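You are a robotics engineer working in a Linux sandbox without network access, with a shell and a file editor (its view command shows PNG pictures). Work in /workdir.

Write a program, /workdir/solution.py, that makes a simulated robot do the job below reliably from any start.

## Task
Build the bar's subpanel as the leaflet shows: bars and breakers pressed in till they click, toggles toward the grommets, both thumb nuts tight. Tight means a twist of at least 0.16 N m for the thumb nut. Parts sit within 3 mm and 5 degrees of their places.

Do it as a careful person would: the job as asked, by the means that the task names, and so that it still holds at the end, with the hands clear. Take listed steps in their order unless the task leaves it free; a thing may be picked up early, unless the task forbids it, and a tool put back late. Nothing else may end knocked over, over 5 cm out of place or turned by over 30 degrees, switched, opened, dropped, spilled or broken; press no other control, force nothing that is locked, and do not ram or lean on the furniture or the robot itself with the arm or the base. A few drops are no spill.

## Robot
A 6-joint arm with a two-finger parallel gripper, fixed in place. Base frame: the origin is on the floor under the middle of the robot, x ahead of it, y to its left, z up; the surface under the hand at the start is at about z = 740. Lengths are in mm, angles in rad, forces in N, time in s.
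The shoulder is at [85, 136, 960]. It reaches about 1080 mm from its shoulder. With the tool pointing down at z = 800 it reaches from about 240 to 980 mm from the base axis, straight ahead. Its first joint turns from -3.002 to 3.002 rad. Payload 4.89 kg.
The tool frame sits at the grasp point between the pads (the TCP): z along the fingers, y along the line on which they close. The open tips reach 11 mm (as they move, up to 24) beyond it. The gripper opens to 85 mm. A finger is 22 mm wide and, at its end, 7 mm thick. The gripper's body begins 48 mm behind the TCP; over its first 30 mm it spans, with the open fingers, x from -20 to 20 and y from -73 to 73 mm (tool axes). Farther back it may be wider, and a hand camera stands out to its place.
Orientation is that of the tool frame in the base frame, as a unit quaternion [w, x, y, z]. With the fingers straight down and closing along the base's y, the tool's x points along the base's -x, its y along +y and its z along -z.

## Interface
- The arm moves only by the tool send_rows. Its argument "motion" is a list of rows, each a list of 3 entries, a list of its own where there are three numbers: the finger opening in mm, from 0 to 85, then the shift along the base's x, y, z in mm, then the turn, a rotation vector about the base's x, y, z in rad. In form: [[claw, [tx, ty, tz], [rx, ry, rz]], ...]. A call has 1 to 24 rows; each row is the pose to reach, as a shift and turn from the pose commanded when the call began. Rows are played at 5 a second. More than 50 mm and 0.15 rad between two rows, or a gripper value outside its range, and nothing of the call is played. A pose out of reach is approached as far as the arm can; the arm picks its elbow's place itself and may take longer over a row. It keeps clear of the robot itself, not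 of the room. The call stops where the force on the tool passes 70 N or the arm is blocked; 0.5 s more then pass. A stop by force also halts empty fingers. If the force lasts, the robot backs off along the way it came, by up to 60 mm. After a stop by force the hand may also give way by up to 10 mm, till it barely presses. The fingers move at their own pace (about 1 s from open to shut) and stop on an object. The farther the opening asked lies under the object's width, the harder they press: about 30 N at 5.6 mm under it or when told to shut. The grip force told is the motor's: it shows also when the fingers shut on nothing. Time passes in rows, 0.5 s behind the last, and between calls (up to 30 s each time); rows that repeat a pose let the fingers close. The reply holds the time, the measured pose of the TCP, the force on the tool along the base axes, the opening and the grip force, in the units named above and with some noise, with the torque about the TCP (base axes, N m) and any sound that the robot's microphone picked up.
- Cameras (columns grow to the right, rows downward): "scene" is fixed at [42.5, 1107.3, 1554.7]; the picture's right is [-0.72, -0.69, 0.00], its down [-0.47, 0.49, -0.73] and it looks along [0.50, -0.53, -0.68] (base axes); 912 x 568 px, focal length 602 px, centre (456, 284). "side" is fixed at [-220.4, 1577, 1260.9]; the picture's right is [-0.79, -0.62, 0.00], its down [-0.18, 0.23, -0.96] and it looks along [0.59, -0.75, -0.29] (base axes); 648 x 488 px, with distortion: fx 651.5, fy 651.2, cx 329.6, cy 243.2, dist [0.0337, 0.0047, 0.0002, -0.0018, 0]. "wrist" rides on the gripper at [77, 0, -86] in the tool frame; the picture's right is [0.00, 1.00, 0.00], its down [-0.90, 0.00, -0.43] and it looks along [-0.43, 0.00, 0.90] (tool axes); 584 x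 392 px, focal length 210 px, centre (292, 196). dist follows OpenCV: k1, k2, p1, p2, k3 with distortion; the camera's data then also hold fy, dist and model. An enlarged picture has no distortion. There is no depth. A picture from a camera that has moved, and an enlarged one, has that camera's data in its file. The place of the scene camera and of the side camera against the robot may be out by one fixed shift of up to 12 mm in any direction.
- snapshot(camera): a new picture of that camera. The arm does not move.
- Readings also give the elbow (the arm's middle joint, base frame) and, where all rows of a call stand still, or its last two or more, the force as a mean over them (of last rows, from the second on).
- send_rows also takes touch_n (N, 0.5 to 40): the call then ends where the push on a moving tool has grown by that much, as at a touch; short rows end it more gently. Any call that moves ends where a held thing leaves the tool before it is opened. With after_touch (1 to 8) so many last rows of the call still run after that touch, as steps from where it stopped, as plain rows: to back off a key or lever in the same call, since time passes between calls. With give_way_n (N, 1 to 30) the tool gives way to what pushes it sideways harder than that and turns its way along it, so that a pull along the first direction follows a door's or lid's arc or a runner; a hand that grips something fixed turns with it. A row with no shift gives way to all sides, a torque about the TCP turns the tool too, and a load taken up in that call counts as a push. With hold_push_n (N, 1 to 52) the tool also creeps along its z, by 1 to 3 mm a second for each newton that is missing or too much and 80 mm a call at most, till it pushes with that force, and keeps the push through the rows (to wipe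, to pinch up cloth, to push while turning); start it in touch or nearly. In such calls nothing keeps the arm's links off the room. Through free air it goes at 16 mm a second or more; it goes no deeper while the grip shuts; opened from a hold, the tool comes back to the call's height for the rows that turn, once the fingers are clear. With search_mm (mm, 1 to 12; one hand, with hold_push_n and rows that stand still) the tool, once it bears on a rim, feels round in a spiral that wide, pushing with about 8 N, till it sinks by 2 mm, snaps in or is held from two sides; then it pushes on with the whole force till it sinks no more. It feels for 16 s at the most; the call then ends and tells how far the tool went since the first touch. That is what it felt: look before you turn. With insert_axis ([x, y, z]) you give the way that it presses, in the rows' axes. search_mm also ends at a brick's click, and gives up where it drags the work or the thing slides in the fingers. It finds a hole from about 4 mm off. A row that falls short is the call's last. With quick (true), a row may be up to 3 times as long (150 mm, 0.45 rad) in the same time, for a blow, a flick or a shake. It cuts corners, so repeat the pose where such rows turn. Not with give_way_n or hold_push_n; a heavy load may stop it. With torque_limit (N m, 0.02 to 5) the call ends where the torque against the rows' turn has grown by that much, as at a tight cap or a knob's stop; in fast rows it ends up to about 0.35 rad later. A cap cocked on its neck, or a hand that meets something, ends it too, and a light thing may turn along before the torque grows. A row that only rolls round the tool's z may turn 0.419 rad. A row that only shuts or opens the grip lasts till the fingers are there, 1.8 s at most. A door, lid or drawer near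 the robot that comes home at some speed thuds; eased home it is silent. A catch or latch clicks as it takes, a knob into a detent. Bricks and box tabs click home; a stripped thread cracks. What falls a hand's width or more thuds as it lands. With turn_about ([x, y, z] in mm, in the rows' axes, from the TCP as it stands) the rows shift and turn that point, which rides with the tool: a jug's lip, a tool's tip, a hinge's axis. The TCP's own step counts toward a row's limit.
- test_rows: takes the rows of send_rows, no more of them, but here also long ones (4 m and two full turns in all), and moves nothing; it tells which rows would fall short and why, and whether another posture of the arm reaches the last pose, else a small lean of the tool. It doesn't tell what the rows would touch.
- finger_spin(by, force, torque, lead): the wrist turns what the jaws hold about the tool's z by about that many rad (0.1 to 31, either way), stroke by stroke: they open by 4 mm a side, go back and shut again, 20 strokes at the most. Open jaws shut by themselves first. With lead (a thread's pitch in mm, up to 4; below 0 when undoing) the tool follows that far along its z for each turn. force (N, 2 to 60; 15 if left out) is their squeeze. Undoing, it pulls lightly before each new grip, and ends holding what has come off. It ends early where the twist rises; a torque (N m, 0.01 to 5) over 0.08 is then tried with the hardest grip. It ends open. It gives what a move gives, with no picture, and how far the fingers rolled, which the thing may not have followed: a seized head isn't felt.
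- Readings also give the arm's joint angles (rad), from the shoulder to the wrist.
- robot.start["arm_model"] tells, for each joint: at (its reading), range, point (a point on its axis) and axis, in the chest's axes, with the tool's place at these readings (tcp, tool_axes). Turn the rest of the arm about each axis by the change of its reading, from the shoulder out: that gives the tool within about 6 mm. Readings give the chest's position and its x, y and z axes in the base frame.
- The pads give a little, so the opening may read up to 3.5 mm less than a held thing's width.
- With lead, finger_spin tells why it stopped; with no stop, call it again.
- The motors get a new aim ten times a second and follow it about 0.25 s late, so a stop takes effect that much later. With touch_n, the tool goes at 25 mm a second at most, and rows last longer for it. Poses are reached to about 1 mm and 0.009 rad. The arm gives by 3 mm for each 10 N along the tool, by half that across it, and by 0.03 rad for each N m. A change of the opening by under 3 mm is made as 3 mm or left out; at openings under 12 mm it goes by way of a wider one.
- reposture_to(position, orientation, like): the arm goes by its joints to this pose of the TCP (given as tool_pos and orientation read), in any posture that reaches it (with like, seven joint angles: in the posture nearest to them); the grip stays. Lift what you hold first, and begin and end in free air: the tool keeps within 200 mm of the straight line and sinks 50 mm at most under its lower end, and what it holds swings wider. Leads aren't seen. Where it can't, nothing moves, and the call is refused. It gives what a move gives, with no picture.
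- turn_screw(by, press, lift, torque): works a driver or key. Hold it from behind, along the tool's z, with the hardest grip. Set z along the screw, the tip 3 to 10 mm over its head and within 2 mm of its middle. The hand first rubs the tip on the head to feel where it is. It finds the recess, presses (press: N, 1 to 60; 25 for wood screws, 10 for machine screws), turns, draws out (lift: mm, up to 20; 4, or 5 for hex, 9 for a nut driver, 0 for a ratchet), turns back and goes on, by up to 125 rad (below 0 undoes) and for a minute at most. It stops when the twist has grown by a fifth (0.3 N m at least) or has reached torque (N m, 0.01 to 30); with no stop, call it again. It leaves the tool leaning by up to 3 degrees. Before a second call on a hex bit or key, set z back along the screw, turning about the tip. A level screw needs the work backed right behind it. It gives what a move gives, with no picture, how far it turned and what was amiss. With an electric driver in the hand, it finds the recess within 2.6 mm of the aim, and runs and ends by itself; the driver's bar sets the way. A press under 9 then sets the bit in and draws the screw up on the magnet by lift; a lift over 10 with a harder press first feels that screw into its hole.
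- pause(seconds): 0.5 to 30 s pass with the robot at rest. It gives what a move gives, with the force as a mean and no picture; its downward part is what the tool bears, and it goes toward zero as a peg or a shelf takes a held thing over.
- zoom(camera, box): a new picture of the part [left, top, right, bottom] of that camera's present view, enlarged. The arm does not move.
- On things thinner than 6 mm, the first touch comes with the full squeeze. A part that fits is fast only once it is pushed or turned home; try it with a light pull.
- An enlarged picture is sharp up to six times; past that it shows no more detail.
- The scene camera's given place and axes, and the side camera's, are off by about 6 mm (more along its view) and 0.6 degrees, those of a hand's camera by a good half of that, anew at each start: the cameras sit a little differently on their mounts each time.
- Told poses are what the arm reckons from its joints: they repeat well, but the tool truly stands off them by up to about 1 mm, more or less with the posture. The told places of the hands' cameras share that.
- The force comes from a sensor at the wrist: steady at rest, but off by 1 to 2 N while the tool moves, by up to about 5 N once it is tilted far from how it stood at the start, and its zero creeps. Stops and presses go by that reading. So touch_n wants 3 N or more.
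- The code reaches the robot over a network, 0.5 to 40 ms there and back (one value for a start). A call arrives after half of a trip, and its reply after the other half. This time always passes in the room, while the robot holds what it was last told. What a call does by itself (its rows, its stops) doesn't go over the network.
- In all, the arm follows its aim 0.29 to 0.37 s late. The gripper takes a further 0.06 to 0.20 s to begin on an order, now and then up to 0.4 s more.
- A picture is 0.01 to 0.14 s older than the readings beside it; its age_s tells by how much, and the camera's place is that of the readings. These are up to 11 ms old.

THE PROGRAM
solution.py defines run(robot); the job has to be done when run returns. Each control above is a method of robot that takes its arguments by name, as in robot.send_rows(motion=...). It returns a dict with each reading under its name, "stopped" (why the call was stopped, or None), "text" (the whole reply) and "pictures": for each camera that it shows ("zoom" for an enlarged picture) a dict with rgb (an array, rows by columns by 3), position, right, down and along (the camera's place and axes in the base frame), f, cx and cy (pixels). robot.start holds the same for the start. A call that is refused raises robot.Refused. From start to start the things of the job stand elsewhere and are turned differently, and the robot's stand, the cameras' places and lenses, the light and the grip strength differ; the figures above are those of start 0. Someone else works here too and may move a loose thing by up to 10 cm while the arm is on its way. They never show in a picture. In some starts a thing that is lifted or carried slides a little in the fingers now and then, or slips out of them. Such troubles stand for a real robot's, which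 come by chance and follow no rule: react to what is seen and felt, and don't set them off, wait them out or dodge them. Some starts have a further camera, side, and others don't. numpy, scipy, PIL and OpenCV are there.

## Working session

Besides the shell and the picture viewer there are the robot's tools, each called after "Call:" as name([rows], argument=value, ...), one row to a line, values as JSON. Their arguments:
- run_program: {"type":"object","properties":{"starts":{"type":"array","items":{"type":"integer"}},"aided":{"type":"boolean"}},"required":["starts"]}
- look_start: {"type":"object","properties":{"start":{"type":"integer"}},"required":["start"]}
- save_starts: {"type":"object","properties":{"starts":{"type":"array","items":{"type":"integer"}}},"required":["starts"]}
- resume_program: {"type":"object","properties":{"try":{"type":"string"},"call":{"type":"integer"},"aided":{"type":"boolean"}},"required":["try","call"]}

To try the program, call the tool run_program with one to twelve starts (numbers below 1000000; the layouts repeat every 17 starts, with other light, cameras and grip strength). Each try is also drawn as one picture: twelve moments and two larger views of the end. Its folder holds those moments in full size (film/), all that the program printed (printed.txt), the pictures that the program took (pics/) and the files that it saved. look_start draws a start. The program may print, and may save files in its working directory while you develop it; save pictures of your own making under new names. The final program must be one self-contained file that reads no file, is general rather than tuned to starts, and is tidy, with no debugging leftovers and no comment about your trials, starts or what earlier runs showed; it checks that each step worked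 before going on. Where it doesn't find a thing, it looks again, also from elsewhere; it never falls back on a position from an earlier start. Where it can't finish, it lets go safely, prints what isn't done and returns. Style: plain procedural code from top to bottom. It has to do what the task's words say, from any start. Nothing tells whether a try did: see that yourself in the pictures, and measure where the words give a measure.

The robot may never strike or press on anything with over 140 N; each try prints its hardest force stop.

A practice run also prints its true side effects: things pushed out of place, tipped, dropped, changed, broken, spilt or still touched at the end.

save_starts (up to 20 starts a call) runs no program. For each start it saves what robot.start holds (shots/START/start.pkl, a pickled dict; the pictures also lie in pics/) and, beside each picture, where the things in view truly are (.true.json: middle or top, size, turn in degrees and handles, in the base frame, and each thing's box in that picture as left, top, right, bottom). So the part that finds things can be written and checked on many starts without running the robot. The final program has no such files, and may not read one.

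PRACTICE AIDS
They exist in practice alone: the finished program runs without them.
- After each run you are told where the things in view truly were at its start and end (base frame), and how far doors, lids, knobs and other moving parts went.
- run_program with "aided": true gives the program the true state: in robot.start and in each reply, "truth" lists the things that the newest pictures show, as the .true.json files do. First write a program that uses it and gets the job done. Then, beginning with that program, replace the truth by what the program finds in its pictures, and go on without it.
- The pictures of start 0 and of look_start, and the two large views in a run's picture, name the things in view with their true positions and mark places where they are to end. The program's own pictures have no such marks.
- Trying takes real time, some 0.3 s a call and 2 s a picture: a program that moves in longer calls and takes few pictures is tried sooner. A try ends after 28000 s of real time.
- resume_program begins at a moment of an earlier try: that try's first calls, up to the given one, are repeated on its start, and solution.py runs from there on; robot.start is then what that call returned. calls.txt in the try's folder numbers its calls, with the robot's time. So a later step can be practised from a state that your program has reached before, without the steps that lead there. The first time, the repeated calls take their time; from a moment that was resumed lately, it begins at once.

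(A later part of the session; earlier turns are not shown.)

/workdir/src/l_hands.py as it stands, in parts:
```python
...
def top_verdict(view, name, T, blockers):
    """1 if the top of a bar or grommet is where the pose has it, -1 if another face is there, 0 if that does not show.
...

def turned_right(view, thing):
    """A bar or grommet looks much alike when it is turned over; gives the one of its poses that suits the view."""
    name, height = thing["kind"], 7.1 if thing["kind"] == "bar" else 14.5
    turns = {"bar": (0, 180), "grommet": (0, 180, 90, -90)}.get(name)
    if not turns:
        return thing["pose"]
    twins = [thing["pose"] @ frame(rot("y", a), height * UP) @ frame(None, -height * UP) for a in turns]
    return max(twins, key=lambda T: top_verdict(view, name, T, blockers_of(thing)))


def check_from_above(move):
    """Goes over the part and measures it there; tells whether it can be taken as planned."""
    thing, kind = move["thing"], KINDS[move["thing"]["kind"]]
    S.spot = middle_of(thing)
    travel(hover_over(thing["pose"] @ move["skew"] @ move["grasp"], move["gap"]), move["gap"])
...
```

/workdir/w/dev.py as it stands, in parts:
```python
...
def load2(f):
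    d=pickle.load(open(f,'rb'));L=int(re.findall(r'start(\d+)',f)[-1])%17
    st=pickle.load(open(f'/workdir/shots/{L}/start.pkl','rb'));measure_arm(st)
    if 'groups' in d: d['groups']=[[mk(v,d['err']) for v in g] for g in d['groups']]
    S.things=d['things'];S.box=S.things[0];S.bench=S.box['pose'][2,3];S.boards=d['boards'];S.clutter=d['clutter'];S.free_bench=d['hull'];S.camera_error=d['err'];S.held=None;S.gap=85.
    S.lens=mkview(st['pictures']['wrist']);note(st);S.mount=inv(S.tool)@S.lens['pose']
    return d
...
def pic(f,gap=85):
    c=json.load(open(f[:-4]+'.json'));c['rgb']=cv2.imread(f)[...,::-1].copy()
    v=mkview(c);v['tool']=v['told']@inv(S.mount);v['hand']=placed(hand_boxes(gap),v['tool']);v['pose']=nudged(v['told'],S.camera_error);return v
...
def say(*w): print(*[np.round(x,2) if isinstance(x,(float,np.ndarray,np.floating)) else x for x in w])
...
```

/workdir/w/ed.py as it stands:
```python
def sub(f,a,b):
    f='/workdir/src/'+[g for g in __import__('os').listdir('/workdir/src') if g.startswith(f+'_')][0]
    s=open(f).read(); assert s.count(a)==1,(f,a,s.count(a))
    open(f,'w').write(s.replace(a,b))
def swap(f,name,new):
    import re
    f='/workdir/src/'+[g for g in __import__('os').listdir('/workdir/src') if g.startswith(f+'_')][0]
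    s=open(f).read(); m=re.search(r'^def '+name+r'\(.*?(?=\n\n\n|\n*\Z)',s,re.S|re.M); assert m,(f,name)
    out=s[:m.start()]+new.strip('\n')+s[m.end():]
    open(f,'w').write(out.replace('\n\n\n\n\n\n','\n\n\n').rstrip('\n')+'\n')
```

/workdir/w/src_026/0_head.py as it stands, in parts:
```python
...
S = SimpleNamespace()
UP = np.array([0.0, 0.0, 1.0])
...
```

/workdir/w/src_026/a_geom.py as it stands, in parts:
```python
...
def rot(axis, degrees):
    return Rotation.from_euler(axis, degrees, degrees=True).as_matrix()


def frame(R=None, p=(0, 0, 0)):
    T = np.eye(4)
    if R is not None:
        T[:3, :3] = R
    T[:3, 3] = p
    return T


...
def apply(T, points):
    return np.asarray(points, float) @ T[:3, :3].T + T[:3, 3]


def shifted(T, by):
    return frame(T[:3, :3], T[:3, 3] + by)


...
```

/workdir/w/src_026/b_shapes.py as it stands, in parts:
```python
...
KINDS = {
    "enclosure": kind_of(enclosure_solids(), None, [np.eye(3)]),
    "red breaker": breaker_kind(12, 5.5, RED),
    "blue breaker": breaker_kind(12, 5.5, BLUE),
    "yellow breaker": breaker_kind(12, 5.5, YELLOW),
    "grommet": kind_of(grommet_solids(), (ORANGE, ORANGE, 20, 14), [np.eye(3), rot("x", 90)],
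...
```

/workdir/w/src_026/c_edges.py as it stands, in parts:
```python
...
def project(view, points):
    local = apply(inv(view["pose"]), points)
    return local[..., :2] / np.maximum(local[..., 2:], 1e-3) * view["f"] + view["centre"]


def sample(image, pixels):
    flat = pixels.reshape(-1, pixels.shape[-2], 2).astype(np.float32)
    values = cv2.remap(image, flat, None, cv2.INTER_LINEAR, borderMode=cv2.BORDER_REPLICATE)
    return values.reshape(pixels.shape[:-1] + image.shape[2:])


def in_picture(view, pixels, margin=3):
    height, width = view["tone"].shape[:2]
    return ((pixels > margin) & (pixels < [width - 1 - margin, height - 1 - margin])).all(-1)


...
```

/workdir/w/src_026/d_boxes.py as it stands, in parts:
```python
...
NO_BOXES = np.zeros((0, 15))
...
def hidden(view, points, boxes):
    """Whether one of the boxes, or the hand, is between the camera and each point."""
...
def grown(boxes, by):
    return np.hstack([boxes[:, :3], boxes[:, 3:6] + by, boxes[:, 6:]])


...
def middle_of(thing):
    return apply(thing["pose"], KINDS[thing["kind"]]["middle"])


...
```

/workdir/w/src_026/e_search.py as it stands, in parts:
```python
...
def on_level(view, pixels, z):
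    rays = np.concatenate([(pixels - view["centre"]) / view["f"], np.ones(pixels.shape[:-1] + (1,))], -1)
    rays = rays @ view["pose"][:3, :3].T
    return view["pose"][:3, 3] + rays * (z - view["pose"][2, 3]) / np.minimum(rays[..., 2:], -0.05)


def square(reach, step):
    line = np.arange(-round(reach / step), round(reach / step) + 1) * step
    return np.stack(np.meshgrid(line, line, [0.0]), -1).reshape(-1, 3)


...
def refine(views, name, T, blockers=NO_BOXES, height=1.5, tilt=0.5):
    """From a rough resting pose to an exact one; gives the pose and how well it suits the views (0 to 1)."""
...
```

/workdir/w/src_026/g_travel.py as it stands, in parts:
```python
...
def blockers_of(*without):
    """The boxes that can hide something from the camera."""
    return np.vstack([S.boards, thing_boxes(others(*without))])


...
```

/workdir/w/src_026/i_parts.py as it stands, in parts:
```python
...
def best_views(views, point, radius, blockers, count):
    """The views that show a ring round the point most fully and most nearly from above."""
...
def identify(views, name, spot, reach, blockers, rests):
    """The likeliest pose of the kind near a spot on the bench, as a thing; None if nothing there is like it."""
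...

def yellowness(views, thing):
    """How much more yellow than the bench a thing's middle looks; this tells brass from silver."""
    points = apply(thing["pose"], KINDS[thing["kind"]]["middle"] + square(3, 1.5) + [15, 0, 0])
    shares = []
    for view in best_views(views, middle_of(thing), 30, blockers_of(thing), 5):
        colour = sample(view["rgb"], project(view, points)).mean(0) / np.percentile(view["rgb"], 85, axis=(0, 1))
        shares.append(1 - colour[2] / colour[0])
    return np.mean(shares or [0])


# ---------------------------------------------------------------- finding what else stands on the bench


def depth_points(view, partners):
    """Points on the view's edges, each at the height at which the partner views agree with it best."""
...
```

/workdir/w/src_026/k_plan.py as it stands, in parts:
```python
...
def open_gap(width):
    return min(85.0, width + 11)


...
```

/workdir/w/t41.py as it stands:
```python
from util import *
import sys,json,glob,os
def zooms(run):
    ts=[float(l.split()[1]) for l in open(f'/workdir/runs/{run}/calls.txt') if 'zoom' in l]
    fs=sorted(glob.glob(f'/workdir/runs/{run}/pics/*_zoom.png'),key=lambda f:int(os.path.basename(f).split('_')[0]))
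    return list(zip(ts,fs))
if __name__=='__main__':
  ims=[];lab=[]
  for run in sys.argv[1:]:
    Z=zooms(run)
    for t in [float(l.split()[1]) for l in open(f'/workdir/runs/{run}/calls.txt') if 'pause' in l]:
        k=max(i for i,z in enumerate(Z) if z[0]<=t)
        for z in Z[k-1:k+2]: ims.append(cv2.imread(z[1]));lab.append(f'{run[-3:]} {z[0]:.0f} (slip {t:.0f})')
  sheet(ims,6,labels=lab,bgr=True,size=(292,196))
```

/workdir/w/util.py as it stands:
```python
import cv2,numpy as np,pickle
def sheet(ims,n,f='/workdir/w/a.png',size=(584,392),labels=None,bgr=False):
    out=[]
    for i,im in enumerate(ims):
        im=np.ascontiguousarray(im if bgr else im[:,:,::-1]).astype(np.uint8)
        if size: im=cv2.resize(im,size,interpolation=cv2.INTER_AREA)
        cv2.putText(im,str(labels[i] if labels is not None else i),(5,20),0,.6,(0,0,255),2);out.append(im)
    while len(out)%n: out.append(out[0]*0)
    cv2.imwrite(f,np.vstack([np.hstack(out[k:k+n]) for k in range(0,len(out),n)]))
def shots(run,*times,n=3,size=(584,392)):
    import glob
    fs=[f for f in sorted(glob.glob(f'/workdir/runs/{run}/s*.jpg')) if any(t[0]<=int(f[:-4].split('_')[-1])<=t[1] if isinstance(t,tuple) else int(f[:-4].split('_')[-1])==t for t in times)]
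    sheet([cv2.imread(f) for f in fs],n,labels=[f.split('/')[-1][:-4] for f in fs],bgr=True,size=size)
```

View /workdir/w/a.png

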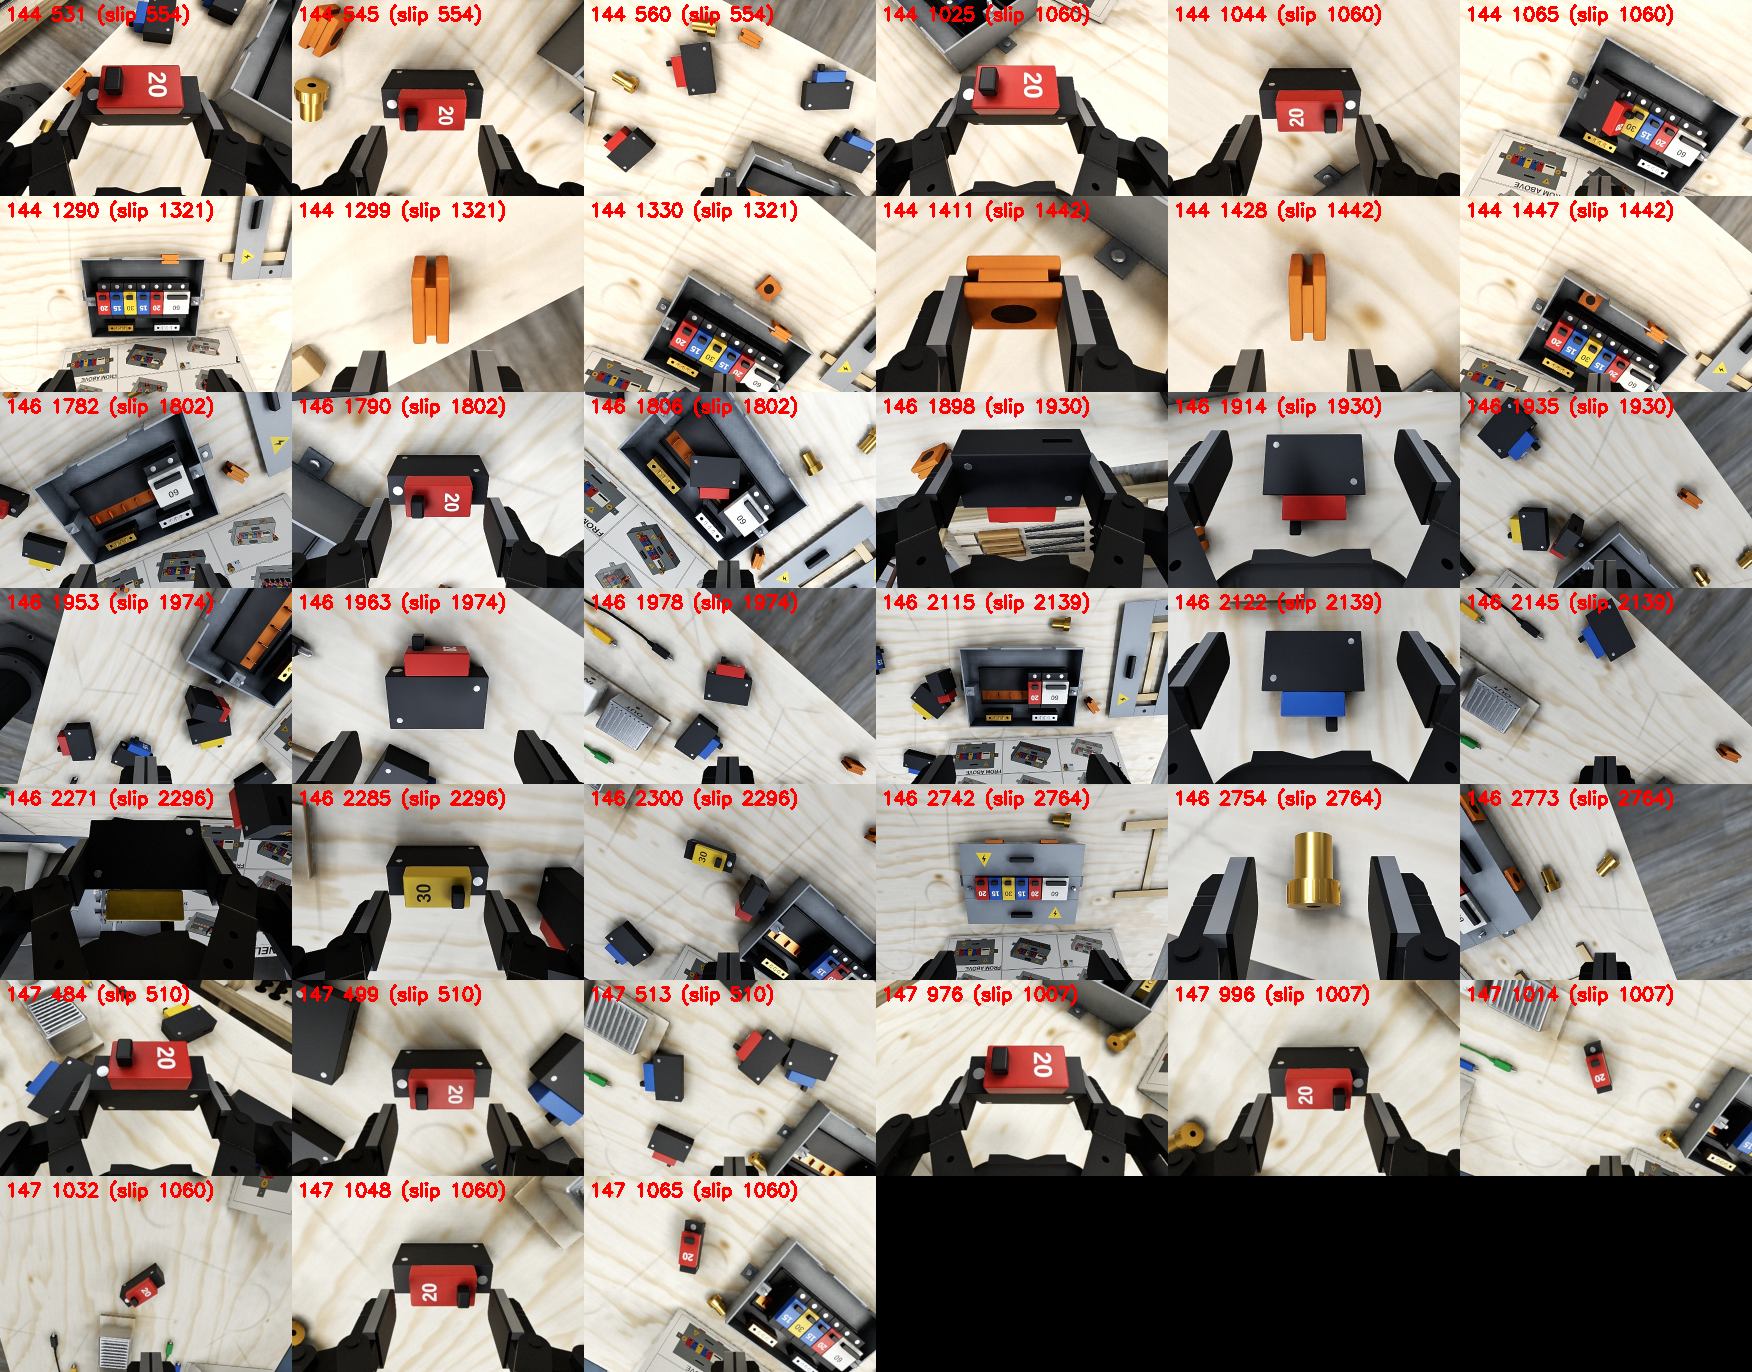

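```bash
cd /workdir/w; cat > e29.py <<'EOF'
from ed import *
swap('l','turned_right','''
def turned_right(view, thing):
    """A breaker looks much alike when turned round, a bar or grommet when turned over; gives the pose that suits."""
    name, pose, blockers = thing["kind"], thing["pose"], blockers_of(thing)
    if name.endswith("breaker"):
        own, rival = (refine([view], name, pose @ frame(rot("z", a)), blockers, height=0.6) for a in (0, 180))
        say("round", own[1], rival[1])  #D
        return rival[0] if rival[1] > own[1] + 0.04 else pose
    if name in ("bar", "grommet"):
        middle, turns = (7.1 * UP, (0, 180)) if name == "bar" else (14.5 * UP, (0, 180, 90, -90))
        twins = [pose @ frame(rot("y", a), middle) @ frame(None, -middle) for a in turns]
        return max(twins, key=lambda T: top_verdict(view, name, T, blockers))
    return pose
''')
EOF
python3 e29.py; cat > t43.py <<'EOF'
from dev import *
from t41 import zooms
for run in sys.argv[1:]:
    run=os.path.basename(run)
    try: d=load2(f'/workdir/runs/{run}/state.pkl')
    except Exception as e: print(run,e);continue
    tf=[float(l.split()[0][:-1]) for l in open(f'/workdir/runs/{run}/log.txt') if ' found ' in l][0]
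    views=[]
    for t,f in zooms(run):
        if 36<t<=tf+.5:
            v=pic(f);v['pose']=shifted(v['pose'],-d['shift']);views.append(v)
    bars=[t for t in S.things if t['kind']=='bar']
    def each(thing):
        points = apply(thing["pose"], KINDS[thing["kind"]]["middle"] + square(3, 1.5) + [15, 0, 0]);o=[]
        for view in best_views(views, middle_of(thing), 30, blockers_of(thing), 5):
            colour = sample(view["rgb"], project(view, points)).mean(0) / np.percentile(view["rgb"], 85, axis=(0, 1));o.append(1 - colour[2] / colour[0])
        return np.array(o)
    print(run[4:],*[f'{each(b).mean():5.2f} {each(b)}'.ljust(40) for b in bars],flush=True)
EOF
time OMP_NUM_THREADS=1 timeout 550 python3 t43.py ../runs/02[2456]_*
```

```text
start102 -0.12 [-0.11 -0.12 -0.1  -0.12 -0.12]     0.07 [ 0.06  0.21  0.08 -0.03  0.02]   
start105 -0.05 [-0.08 -0.06 -0.04 -0.05 -0.04]     0.43 [ 0.67 -0.05  0.43  0.44  0.66]   
start112 -0.12 [-0.12 -0.04 -0.13 -0.16 -0.16]     0.41 [ 0.49 -0.01  0.64  0.41  0.5 ]   
start114 -0.12 [-0.12 -0.09 -0.13 -0.13 -0.14]     0.67 [0.61 0.68 0.68 0.61 0.75]        
start115 -0.08 [-0.08 -0.1  -0.06 -0.07 -0.09]    -0.02 [-0.05 -0.01 -0.01  0.01 -0.02]   
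start116 -0.10 [-0.18 -0.04 -0.11 -0.08 -0.12]     0.25 [ 0.68 -0.02  0.05  0.48  0.04]   
start117 -0.08 [-0.07 -0.07 -0.09 -0.1  -0.1 ]     0.58 [0.69 0.23 0.66 0.68 0.65]        
start73  0.00 [-0.  0.  0.  0.  0.]               0.43 [0.6  0.   0.55 0.41 0.6 ]        
start118 -0.10 [-0.08 -0.13 -0.09 -0.13 -0.1 ]     0.04 [ 0.46 -0.07 -0.08 -0.04 -0.07]   
start120 -0.10 [-0.1  -0.13 -0.05 -0.11 -0.09]     0.31 [ 0.32 -0.07  0.44  0.33  0.51]   
start121 -0.05 [-0.07 -0.05 -0.02 -0.05 -0.05]     0.55 [0.47 0.66 0.47 0.65 0.5 ]        
start123 -0.15 [-0.14 -0.14 -0.18 -0.13 -0.16]     0.39 [0.19 0.72 0.47 0.1  0.47]        
start125 -0.12 [-0.15 -0.07 -0.13 -0.11 -0.13]     0.22 [ 0.13 -0.04  0.18  0.47  0.35]   
start126 -0.08 [-0.04 -0.19 -0.05 -0.05 -0.06]     0.50 [ 0.61 -0.03  0.6   0.7   0.64]   
start127 -0.10 [-0.11 -0.11 -0.1  -0.1  -0.09]     0.54 [0.37 0.7  0.57 0.37 0.71]        
start128 -0.07 [-0.08 -0.07 -0.06 -0.06 -0.08]     0.44 [0.01 0.68 0.61 0.69 0.23]        
start119 -0.16 [-0.16 -0.15 -0.2  -0.16 -0.13]     0.03 [ 0.05  0.09 -0.01  0.01  0.03]   
start122 -0.09 [-0.1  -0.1  -0.09 -0.09 -0.08]     0.43 [ 0.7  -0.1   0.44  0.43  0.69]   
start124 -0.13 [-0.13 -0.07 -0.15 -0.15 -0.13]     0.49 [ 0.64 -0.03  0.63  0.56  0.63]   
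start126 -0.08 [-0.05 -0.19 -0.05 -0.05 -0.06]     0.51 [ 0.61 -0.02  0.6   0.71  0.64]   
start129 -0.08 [-0.06 -0.1  -0.09 -0.08 -0.09]     0.42 [ 0.53 -0.04  0.68  0.41  0.54]   
start130 -0.08 [-0.07 -0.03 -0.12 -0.05 -0.11]     0.41 [-0.01  0.63  0.67  0.68  0.07]   
start131 -0.17 [-0.17 -0.11 -0.2  -0.15 -0.19]     0.66 [0.62 0.65 0.67 0.61 0.73]        
start132 -0.09 [-0.05 -0.09 -0.09 -0.11 -0.12]    -0.07 [-0.05 -0.06 -0.08 -0.09 -0.07]   
start133 -0.11 [-0.1  -0.1  -0.11 -0.12 -0.1 ]     0.20 [-0.09 -0.04  0.52 -0.02  0.62]   
start134 -0.07 [-0.1  -0.03 -0.1  -0.1  -0.03]     0.58 [0.68 0.27 0.66 0.65 0.66]        
start135 -0.11 [-0.12 -0.12 -0.09 -0.1  -0.09]     0.09 [ 0.04 -0.06  0.33  0.15 -0.03]   
start136 -0.19 [-0.23 -0.22 -0.12 -0.22 -0.17]     0.12 [0.02 0.13 0.24 0.14 0.09]        
start137 -0.12 [-0.18 -0.12 -0.01 -0.15 -0.12]     0.28 [ 0.27 -0.02  0.36  0.29  0.51]   
start138 -0.01 [-0.01 -0.02 -0.03  0.   -0.01]     0.54 [0.47 0.66 0.48 0.64 0.45]        
start139 -0.01 [-0.11 -0.   -0.01  0.03  0.03]     0.43 [0.67 0.41 0.01 0.43 0.64]        
start140 -0.06 [-0.01 -0.04 -0.07 -0.08 -0.07]     0.35 [-0.03  0.74  0.36 -0.03  0.7 ]   
peak MB 233 cpu 17
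real	0m18.746s
user	0m16.492s
sys	0m0.847s
```

```bash
cd /workdir/w; cat > t43.py <<'EOF'
from dev import *
from t41 import zooms
ims=[];lab=[]
for run in sys.argv[1:]:
    run=os.path.basename(run)
    try: d=load2(f'/workdir/runs/{run}/state.pkl')
    except Exception as e: print(run,e);continue
    tf=[float(l.split()[0][:-1]) for l in open(f'/workdir/runs/{run}/log.txt') if ' found ' in l][0]
    views=[]
    for t,f in zooms(run):
        if 36<t<=tf+.5:
            v=pic(f);v['pose']=shifted(v['pose'],-d['shift']);views.append(v)
    bars=[t for t in S.things if t['kind']=='bar']
    def each(thing):
        grid=np.stack(np.meshgrid(np.arange(-24,25,2),[-4.5,0,4.5],[2.5,7,11.5]),-1).reshape(-1,3)
        points=apply(thing['pose'],grid);o=[]
        for view in views:
            pixels=project(view,points)
            if in_picture(view,pixels).all() and not hidden(view,points,grown(blockers_of(thing),3)).any():
                colour=(sample(view["rgb"],pixels)+20.)/(np.percentile(view["rgb"], 85, axis=(0, 1))+20)
                o.append((np.percentile(1-colour[:,2]/colour[:,0],75),view,pixels.mean(0)))
        if run[-3:] in('132','115','118'):
            for s,v,c in sorted(o,key=lambda x:-x[1]['f']/np.linalg.norm(x[1]['pose'][:3,3]-points[0]))[:8]:
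                r=int(45*v['f']/np.linalg.norm(v['pose'][:3,3]-points[0]));ims.append(cv2.getRectSubPix(v['rgb'],(2*r,2*r),tuple(c.tolist())));lab.append(f'{run[-3:]} {s:.2f}')
        return np.sort([x[0] for x in o])[::-1]
    print(run[4:],*[f'{len(e)} {e[:4]}'.ljust(32) for b in bars for e in [each(b)]],flush=True)
sheet(ims,12,labels=lab,size=(140,140))
EOF
time OMP_NUM_THREADS=1 timeout 550 python3 t43.py ../runs/02[2456]_*
```

```text
start102 10 [-0.03 -0.08 -0.08 -0.08]     9 [0.37 0.34 0.26 0.25]         
start105 26 [ 0.01 -0.01 -0.01 -0.02]     26 [0.58 0.57 0.57 0.53]        
start112 17 [-0.04 -0.04 -0.04 -0.05]     18 [0.58 0.57 0.55 0.54]        
start114 24 [ 0.02  0.   -0.   -0.01]     26 [0.61 0.6  0.59 0.59]        
start115 22 [-0.01 -0.04 -0.04 -0.05]     20 [0.62 0.61 0.6  0.56]        
start116 22 [ 0.01  0.    0.   -0.01]     28 [0.63 0.62 0.61 0.6 ]        
start117 19 [ 0.03  0.02  0.01 -0.05]     18 [0.62 0.6  0.59 0.59]        
start73 19 [0.02 0.01 0.01 0.01]         19 [0.63 0.56 0.54 0.52]        
start118 24 [-0.01 -0.04 -0.05 -0.06]     26 [0.61 0.61 0.6  0.58]        
start120 21 [-0.01 -0.03 -0.05 -0.05]     22 [0.64 0.62 0.58 0.57]        
start121 21 [-0.02 -0.03 -0.04 -0.04]     8 [0.58 0.54 0.43 0.43]         
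start123 25 [ 0.   -0.01 -0.02 -0.04]     18 [0.6  0.59 0.58 0.58]        
start125 19 [-0.02 -0.02 -0.03 -0.03]     24 [0.66 0.65 0.63 0.62]        
start126 14 [-0.03 -0.03 -0.04 -0.05]     19 [0.61 0.59 0.59 0.57]        
start127 17 [-0.04 -0.06 -0.06 -0.06]     19 [0.64 0.61 0.6  0.6 ]        
start128 24 [0.05 0.05 0.04 0.04]         16 [0.64 0.61 0.59 0.59]        
start119 17 [0. 0. 0. 0.]                 5 [0.24 0.14 0.09 0.09]         
start122 26 [-0.04 -0.04 -0.05 -0.05]     26 [0.61 0.6  0.59 0.59]        
start124 19 [-0.03 -0.03 -0.03 -0.03]     19 [0.58 0.56 0.55 0.54]        
start126 14 [-0.03 -0.03 -0.05 -0.05]     19 [0.61 0.59 0.59 0.57]        
start129 18 [-0.05 -0.05 -0.06 -0.06]     22 [0.64 0.63 0.6  0.59]        
start130 19 [ 0.05  0.03  0.02 -0.  ]     20 [0.61 0.61 0.6  0.58]        
start131 25 [ 0.01  0.01 -0.02 -0.03]     27 [0.59 0.58 0.57 0.57]        
start132 23 [ 0.04 -0.01 -0.02 -0.03]     19 [0.66 0.61 0.6  0.59]        
start133 19 [-0.04 -0.05 -0.06 -0.06]     25 [0.65 0.64 0.61 0.6 ]        
start134 19 [ 0.   -0.   -0.01 -0.02]     18 [0.6  0.59 0.59 0.58]        
start135 22 [-0.07 -0.07 -0.08 -0.08]     22 [0.65 0.65 0.64 0.63]        
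start136 3 [-0.02 -0.06 -0.1 ]            15 [0.49 0.42 0.37 0.36]        
start137 21 [-0.01 -0.02 -0.03 -0.03]     22 [0.61 0.6  0.56 0.53]        
start138 25 [0. 0. 0. 0.]                 8 [0.58 0.57 0.44 0.43]         
start139 26 [0.05 0.03 0.03 0.03]         26 [0.59 0.58 0.57 0.57]        
start140 25 [ 0.06  0.03  0.02 -0.01]     16 [0.62 0.62 0.61 0.58]        
peak MB 233 cpu 21
real	0m21.322s
user	0m20.904s
sys	0m0.319s
```

View /workdir/w/a.png

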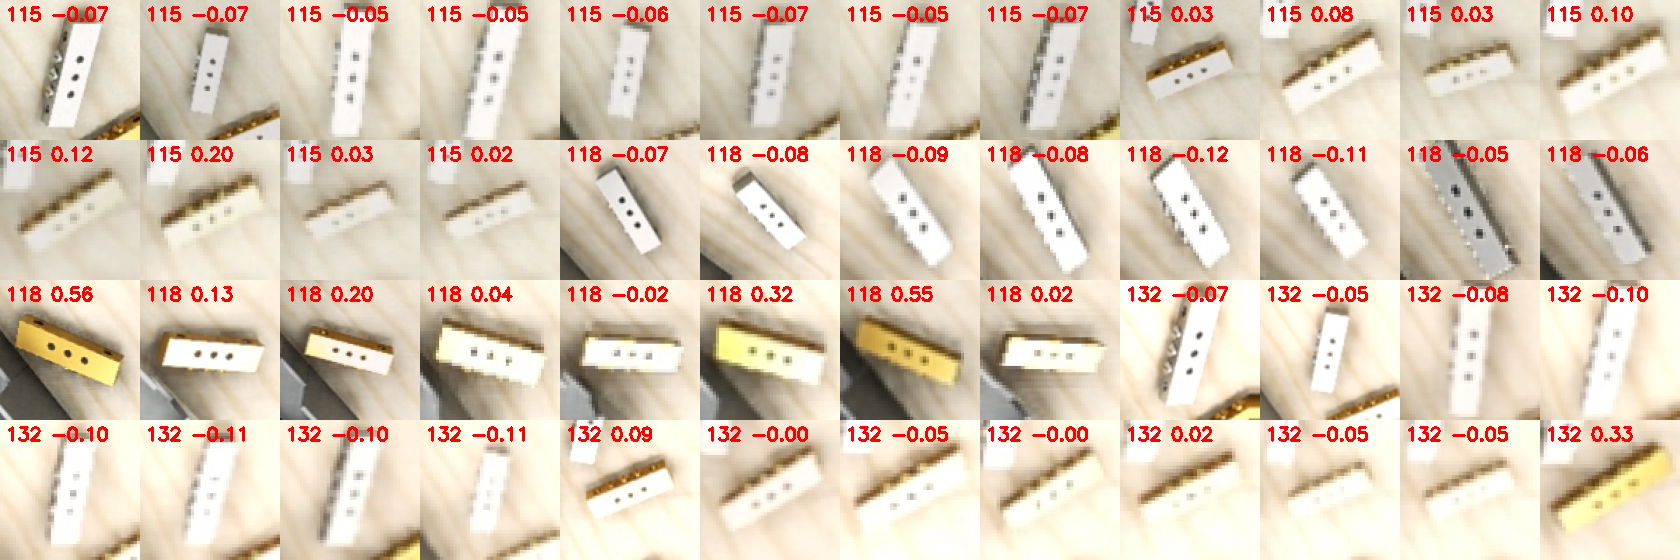

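```bash
cd /workdir/w; cat > e30.py <<'EOF'
from ed import *
swap('i','yellowness','''
def yellowness(views, thing):
    """How much more yellow than the bench a bar looks where there is least glare; this tells brass from silver."""
    grid = np.stack(np.meshgrid(np.arange(-24, 25, 2), [-5, 0, 5], [2, 5, 9, 12]), -1).reshape(-1, 3)
    points, blockers, shares = apply(thing["pose"], grid), grown(blockers_of(thing), 3), [0]
    for view in views:
        pixels = project(view, points)
        shown = in_picture(view, pixels) & ~hidden(view, points, blockers)
        if shown.mean() > 0.7:
            white = np.percentile(view["rgb"], 85, axis=(0, 1))
            colours = (sample(view["rgb"], pixels[shown]) + 20.0) / (white + 20)
            shares.append(np.percentile(1 - colours[:, 2] / colours[:, 0], 85))
    return max(shares)
''')
EOF
python3 e30.py; cat > t44.py <<'EOF'
from dev import *
from t41 import zooms
ims=[];lab=[]
for run in sys.argv[1:]:
    run=os.path.basename(run)
    try: d=load2(f'/workdir/runs/{run}/state.pkl')
    except Exception as e: print(run,e);continue
    Z=zooms(run)
    def view(f,gap=85): v=pic(f,gap);v['pose']=shifted(v['pose'],-d['shift']);return v
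    L=[l.split() for l in open(f'/workdir/runs/{run}/log.txt')]
    tf=[float(w[0][:-1]) for w in L if w[1]=='found'][0]
    V=[(t,view(f)) for t,f in Z if 36<t<=tf+.5]
    V=[v for k,(t,v) in enumerate(V) if (k and V[k-1][0]>t-.3) or (k+1<len(V) and V[k+1][0]<t+.3)]
    out=[f'{yellowness(V,b):.2f}' for b in S.things if b['kind']=='bar']+['::']
    S.things=[S.box]
    for w in L:
        if w[1]=='SECURE' and w[2]=='bar': out.append('|')
        if w[1]=='take' and w[2]=='bar':
            t=float(w[0][:-1]);v=view(min(Z,key=lambda z:abs(z[0]-t))[1],open_gap(float(w[3])))
            c=on_level(v,np.array([292.,196]),S.bench+7);c[2]=S.bench
            th=identify([v],'bar',c,12,NO_BOXES,KINDS['bar']['usual'])
            if not th or th['quality']<.5: out.append('?');continue
            y=yellowness([v],th);out.append(f"{'U' if th['pose'][2,2]>.9 else 'L'}{y:.2f}")
            if '|' in out and y<.35 or '|' not in out and .08<y<.35: ims.append(v['rgb']);lab.append(run[-3:]+' '+out[-1])
    print(run[4:],*out,flush=True)
if ims: sheet(ims,6,labels=lab,size=(292,196))
EOF
time OMP_NUM_THREADS=1 timeout 550 python3 t44.py ../runs/02[2456]_*
```

```text
start102 0.08 0.67 :: L0.00 L0.05 L0.00 U0.10 ? | L0.60 L0.69 U0.61 ? U0.65 |
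start105 0.00 0.59 :: L0.00 L0.00 U0.07 | L0.67 U0.66 U0.54 U0.60 |
start112 0.00 0.61 :: L0.02 U0.03 | L0.39 L0.66 U0.63 |
start114 0.03 0.62 :: L0.00 L0.00 U0.05 | L0.56 L0.67 U0.61 |
start115 0.04 0.66 :: L0.00 L0.07 U0.09 | L0.63 L0.66 U0.58 |
start116 0.01 0.65 :: L0.01 U0.02 ? L0.03 L0.00 L0.00 U0.00 | L0.45 L0.67 U0.64 |
start117 0.05 0.62 :: L0.05 U0.11 ? L0.00 L0.09 U0.13 | L0.68 U0.60 |
start73 0.05 0.57 :: L0.00 L0.00 L0.00 U0.13 U0.00 U0.09 L0.00 L0.09 U0.00 | L0.67 L0.70 U0.62 L0.00 L0.66 U0.63 U0.69 U0.62 |
start118 0.00 0.67 :: L0.00 L0.09 U0.12 | L0.60 L0.61 L0.68 U0.61 U0.70 U0.64 |
start120 0.00 0.63 :: L0.00 L0.00 U0.05 | L0.56 L0.62 U0.61 |
start121 0.00 0.63 :: L0.00 L0.04 U0.05 | L0.61 L0.66 U0.64 |
start123 0.03 0.60 :: L0.00 L0.00 U0.05 | L0.66 L0.67 U0.60 |
start125 0.01 0.69 :: L0.00 L0.02 U0.03 | L0.60 L0.66 U0.57 |
start126 0.00 0.63 :: L0.05 L0.00 U0.04 | L0.60 L0.66 U0.58 |
start127 0.00 0.64 :: L0.00 U0.09 | L0.60 L0.62 U0.60 |
start128 0.07 0.64 :: L0.00 L0.05 U0.07 | L0.19 L0.68 U0.61 |
start119 0.00 0.59 :: L0.06 L0.02 U0.03 | L0.57 L0.55 L0.65 U0.61 |
start122 0.01 0.64 :: L0.00 L0.10 U0.12 | L0.68 U0.62 |
start124 0.00 0.57 :: L0.00 L0.01 U0.00 | L0.61 L0.66 U0.66 U0.57 U0.65 ? |
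start126 0.00 0.63 :: L0.00 L0.00 U0.05 | L0.60 L0.67 U0.58 |
start129 0.00 0.63 :: L0.11 L0.04 L0.00 L0.00 U0.12 | L0.47 L0.69 U0.61 |
start130 0.05 0.62 :: L0.08 U0.09 | L0.60 U0.60 |
start131 0.01 0.60 :: L0.00 L0.00 U0.02 | L0.53 L0.65 U0.58 |
start132 0.09 0.68 :: L0.00 L0.05 U0.09 | L0.65 L0.68 U0.61 |
start133 0.00 0.59 :: L0.10 L0.10 U0.08 | L0.48 L0.68 U0.61 |
start134 0.02 0.61 :: L0.03 U0.09 | L0.60 U0.58 |
start135 0.00 0.69 :: L0.00 L0.09 U0.12 | L0.61 L0.70 U0.61 |
start136 0.00 0.60 :: L0.00 L0.00 U0.02 | L0.58 L0.57 L0.66 U0.58 |
start137 0.00 0.65 :: L0.00 L0.04 U0.01 | L0.60 U0.59 |
start138 0.01 0.62 :: L0.03 L0.04 U0.05 | L0.61 L0.66 U0.60 |
start139 0.03 0.62 :: L0.00 U0.03 | L0.65 U0.59 |
start140 0.09 0.63 :: L0.00 L0.00 U0.09 | L0.69 U0.65 |
peak MB 326 cpu 53
real	0m53.197s
user	0m52.614s
sys	0m0.392s
```

```bash
cd /workdir && ls src w | head -100 && cat src/l_hands.py
```

```text
src:
0_head.py
a_geom.py
b_shapes.py
c_edges.py
d_boxes.py
e_search.py
f_arm.py
g_travel.py
h_survey.py
i_parts.py
j_overview.py
k_plan.py
l_hands.py
m_fit.py
n_again.py
o_job.py

w:
F0.pkl
F1.pkl
F10.pkl
F11.pkl
F12.pkl
F13.pkl
F14.pkl
F15.pkl
F16.pkl
F2.pkl
F3.pkl
F4.pkl
F5.pkl
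F6.pkl
F7.pkl
F8.pkl
F9.pkl
a.png
b.png
bars.pkl
bars.py
bias.py
box.pkl
box2.pkl
boxes.pkl
c.png
cases.json
cases.py
collect.py
dbg.py
dev.py
e1.py
e2.py
e26.py
e27.py
e28.py
e29.py
e3.py
e30.py
e4.py
e5.py
ed.py
exp.py
final_027.py
geo.py
geo2.py
geo3.py
geo4.py
geo5.py
geo6.py
gro.pkl
head.py
mock.jpg
mock.py
o0.txt
o1
o1.txt
o2
o2.txt
pose_68_01.pkl
pose_68_03.pkl
pose_68_04.pkl
pose_68_05.pkl
pose_68_11.pkl
pose_71_02.pkl
pose_71_03.pkl
pose_75_01.pkl
pose_75_06.pkl
pose_75_07.pkl
pose_75_08.pkl
pose_75_09.pkl
pose_75_12.pkl
pose_75_16.pkl
pose_75_22.pkl
pose_78_07.pkl
pose_78_10.pkl
pose_78_13.pkl
pose_80_02.pkl
pose_80_03.pkl
pose_80_05.pkl
pose_80_06.pkl
# ---------------------------------------------------------------- taking parts and setting them down


def hover_over(T, gap, load=NO_BOXES):
    """The pose over T at which the hand and its load pass above every loose part."""
    rise = max(30, S.bench + SAFE_HEIGHT - lowest(placed(np.vstack([hand_boxes(gap), load]), T)).min())
    return pulled_in(shifted(T, rise * way_up(T[:3, 1])))


def feel_down(T, force, step):
    """Goes straight toward T till the push has grown by force; tells whether it met something."""
    count = min(24, rows_needed(S.tool, T, step))
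    return bool(send(line(S.tool, T, count), touch_n=force)["stopped"])


def push(force):
    """Bears down with this force for a moment."""
    send([S.tool] * 6, hold_push_n=force, insert_axis=[0, 0, -1])


def set_gap(gap):
    send([S.tool], gap)


def measure_held(view, in_the_open=True):
    """Fits the held part in a picture, and so learns how it sits between the fingers; small changes are the likelier.

    Among its neighbours less of it shows; there only a clear shift counts.
    """
    thing, best = S.held, (0, None)
    was, blockers = S.tool @ thing["in hand"], blockers_of(thing)
    turns = (0, -12, 12, -25, 25, -40, 40) if in_the_open else (0,)
    starts = [(turn, x, 0, z) for turn in turns for x in range(-18, 19, 6) for z in range(-6, 25, 6)]
    starts += [(turn, 0, y, 0) for turn in turns[:3] for y in (-1.5, 1.5)]
    starts.sort(key=lambda s: np.linalg.norm(np.divide(s, [2.5, 1, 1, 1.5])))
    windows, freedom = [4, 2.5, 1.5, 0.9, 0.7], (5, 1.5, 5, 1, 10, 1) if in_the_open else (5, 1.5, 5, 0, 0, 0)
    for count, (turn, x, y, z) in enumerate(starts):
        start = S.tool @ frame(rot("y", turn), [x, y, z]) @ thing["in hand"]
        T, quality, visible = fit([view], thing["kind"], start, windows, freedom, blockers, S.tool[:3, :3])
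        merit = quality * min(1, visible / 0.3) - distance_between(T, was) / (1200 if in_the_open else 150)
        best = max(best, (merit, T), key=lambda f: f[0])
        if best[0] > (0.8 if count < 50 and in_the_open else 0.66):
            break
    say("held", best[0], step_of(thing["in hand"], inv(S.tool) @ best[1], np.eye(3), KINDS[thing["kind"]]["middle"]), visible)  #D
    shot(view, (thing["kind"], best[1]))  #D
    if best[0] < 0.35:
        raise Trouble("the " + thing["kind"] + " does not sit well in the fingers")
    if in_the_open or distance_between(best[1], was) > 2:
        thing["in hand"] = inv(S.tool) @ best[1]


def held_middle():
    return apply(S.tool @ S.held["in hand"], KINDS[S.held["kind"]]["middle"])


def top_verdict(view, name, T, blockers):
    """1 if the top of a bar or grommet is where the pose has it, -1 if another face is there, 0 if that does not show.

    A bar's top is the face with the screws, a grommet's the one without a groove.
    """
    height = 15 if name == "bar" else 29
    x, y = np.meshgrid(np.arange(-10, 10.1, 0.4), [-5, -1, 0, 1, 5])
    points = apply(T, np.stack([x, y, np.full(x.shape, height)], -1))
    pixels = project(view, points)
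    facing = unit(view["pose"][:3, 3] - points[2, 25]) @ T[:3, 2]
    shown = in_picture(view, pixels).all() and not hidden(view, points[2], blockers).any()
    if not shown or facing < (0.3 if name == "bar" else 0.5):
        return 0
    green = sample(view["tone"], pixels)[..., 1] ** 2
    middle = green[1:4].mean(0)
    if name == "bar":
        return 1 if np.abs(middle[4:] + middle[:-4] - 2 * middle[2:-2]).mean() > 0.08 * middle.mean() else -1
    return 1 if middle.mean() > 0.92 * green[::4].mean() else -1


def turned_right(view, thing):
    """A breaker looks much alike when turned round, a bar or grommet when turned over; gives the pose that suits."""
    name, pose, blockers = thing["kind"], thing["pose"], blockers_of(thing)
    if name.endswith("breaker"):
        own, rival = (refine([view], name, pose @ frame(rot("z", a)), blockers, height=0.6) for a in (0, 180))
        say("round", own[1], rival[1])  #D
        return rival[0] if rival[1] > own[1] + 0.04 else pose
    if name in ("bar", "grommet"):
        middle, turns = (7.1 * UP, (0, 180)) if name == "bar" else (14.5 * UP, (0, 180, 90, -90))
        twins = [pose @ frame(rot("y", a), middle) @ frame(None, -middle) for a in turns]
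        return max(twins, key=lambda T: top_verdict(view, name, T, blockers))
    return pose


def check_from_above(move):
    """Goes over the part and measures it there; tells whether it can be taken as planned."""
    thing, kind = move["thing"], KINDS[move["thing"]["kind"]]
    S.spot = middle_of(thing)
    travel(hover_over(thing["pose"] @ move["skew"] @ move["grasp"], move["gap"]), move["gap"])
    view = look(middle_of(thing), kind["radius"] + 22)
    T, quality = refine([view], thing["kind"], thing["pose"], blockers_of(thing), height=0.6)
    say("take", thing["kind"], move["width"], quality, step_of(thing["pose"], T, np.eye(3), kind["middle"]), "lean", np.degrees(np.arccos(-S.tool[2, 2])), "narrow" * int(move["gap"] < open_gap(move["width"])))  #D
    shot(view, (thing["kind"], T))  #D
    if quality < (LIKELY if thing.pop("doubted", False) or distance_between(T, thing["pose"]) < 4 else 0.54):
        thing.update(pose=None, doubted=True)
        raise Trouble("the " + thing["kind"] + " is not where it was")
    thing["pose"] = T
    twin = turned_right(view, thing)
    if angle_between(T, twin) > 45:
        say("TWIN", T[2, :3], twin[2, :3])  #D
        thing["pose"] = refine([view], thing["kind"], twin, blockers_of(thing), height=3)[0]
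        return False
    return room_for((T @ move["skew"] @ move["grasp"])[None], np.array([move["gap"]]), obstacles(thing))[0] > 0.3


def reach_round(target):
    """Lowers the open fingers to the target; where they meet something, they are tried a little to the side."""
    back = way_up(target[:3, 1])
    for x, y in ((0, 0), (0, 1.5), (0, -1.5), (2.5, 0), (-2.5, 0)):
        T = target @ frame(None, [x, y, 0])
        if x or y:
            say("reach aside", x, y, (S.tool - target)[:3, 3])  #D
            follow([shifted(S.tool, 4 * back), shifted(T, ((S.tool - T)[:3, 3] @ back + 4) * back)])
        if not feel_down(T, 6, 5) or np.linalg.norm(S.tool[:3, 3] - T[:3, 3]) < 3:
            return settle(T, 0.6)
    raise Trouble("the fingers met something beside the part")


def take(move):
    """Grips the part under the hand and lifts it."""
    thing, width, gap = move["thing"], move["width"], move["gap"]
    gripped = thing["pose"] @ move["skew"]
    target = gripped @ move["grasp"]
    slide(hover_over(target, gap))
    reach_round(target)
    set_gap(0)
    if "down" in move and 2 < S.reply["finger_gap"] - width < 5:
        move["width"] = width = S.reply["finger_gap"]
    thing.update({"in hand": inv(S.tool) @ gripped, "width": width, "refusals": 0, "mishaps": 0})
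    S.held = thing
    say("shut", S.reply["finger_gap"], S.reply["finger_force"], S.force)  #D
    if not holds():
        release(gap)
        raise Trouble("the fingers missed the " + thing["kind"])
    slide(raised(S.tool, 10), 5)
    slide(hover_over(target, width, load_boxes()), 15)


def release(gap):
    """Opens the fingers and leaves the part where it is."""
    thing, S.held = S.held, None
    thing["pose"] = S.tool @ thing["in hand"]
    set_gap(gap)


def draw_back(height):
    slide(raised(S.tool, 12), 6)
    slide(raised(S.tool, height - 12), 20)


def setting_pose(move):
    """The tool pose that sets the held part on the bench, making up as far as there is room for how it has shifted."""
    exact = move["down"] @ inv(S.held["in hand"])
    tools = np.array([exact, *line(exact, move["down"] @ move["grasp"], 4)])
    tools[:, 2, 3] += np.maximum(S.bench - lowest(placed(hand_boxes(move["width"]), tools)).min(1),
                                 lowest(placed(load_boxes(), exact)).min() - lowest(placed(load_boxes(), tools)).min(1))
    for T, room in zip(tools, room_for(tools, np.full(len(tools), open_gap(move["width"])), obstacles(S.held))):
        if room >= 0 and angle_between(T, exact) < 14:
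            return T
    raise Trouble("the " + S.held["kind"] + " has shifted too far in the fingers")


def set_down(move):
    """Stands the held part on the bench at the planned pose and draws the hand away."""
    thing, width = move["thing"], move["width"]
    S.spot = move["down"][:3, 3]
    travel(hover_over(move["down"] @ inv(thing["in hand"]), width, load_boxes()))
    careful = thing["mishaps"] < 3
    if careful:
        measure_held(look(held_middle(), min(KINDS[thing["kind"]]["radius"] + 12, 110)))
    target = setting_pose(move)
    slide(hover_over(target, width, load_boxes()))
    if not feel_down(shifted(target, 4 * UP), 6, 5):
        feel_down(shifted(target, -3 * UP), 3, 0.7)
    say("down", S.tool[2, 3] - target[2, 3], S.force, S.reply["finger_gap"])  #D
    if careful and S.tool[2, 3] > target[2, 3] + 7:
        raise Trouble("the " + thing["kind"] + " met something before it reached the bench")
    release(open_gap(width))
    thing["pose"] = move["down"]
    draw_back(hover_over(target, S.gap)[2, 3] - target[2, 3])
```

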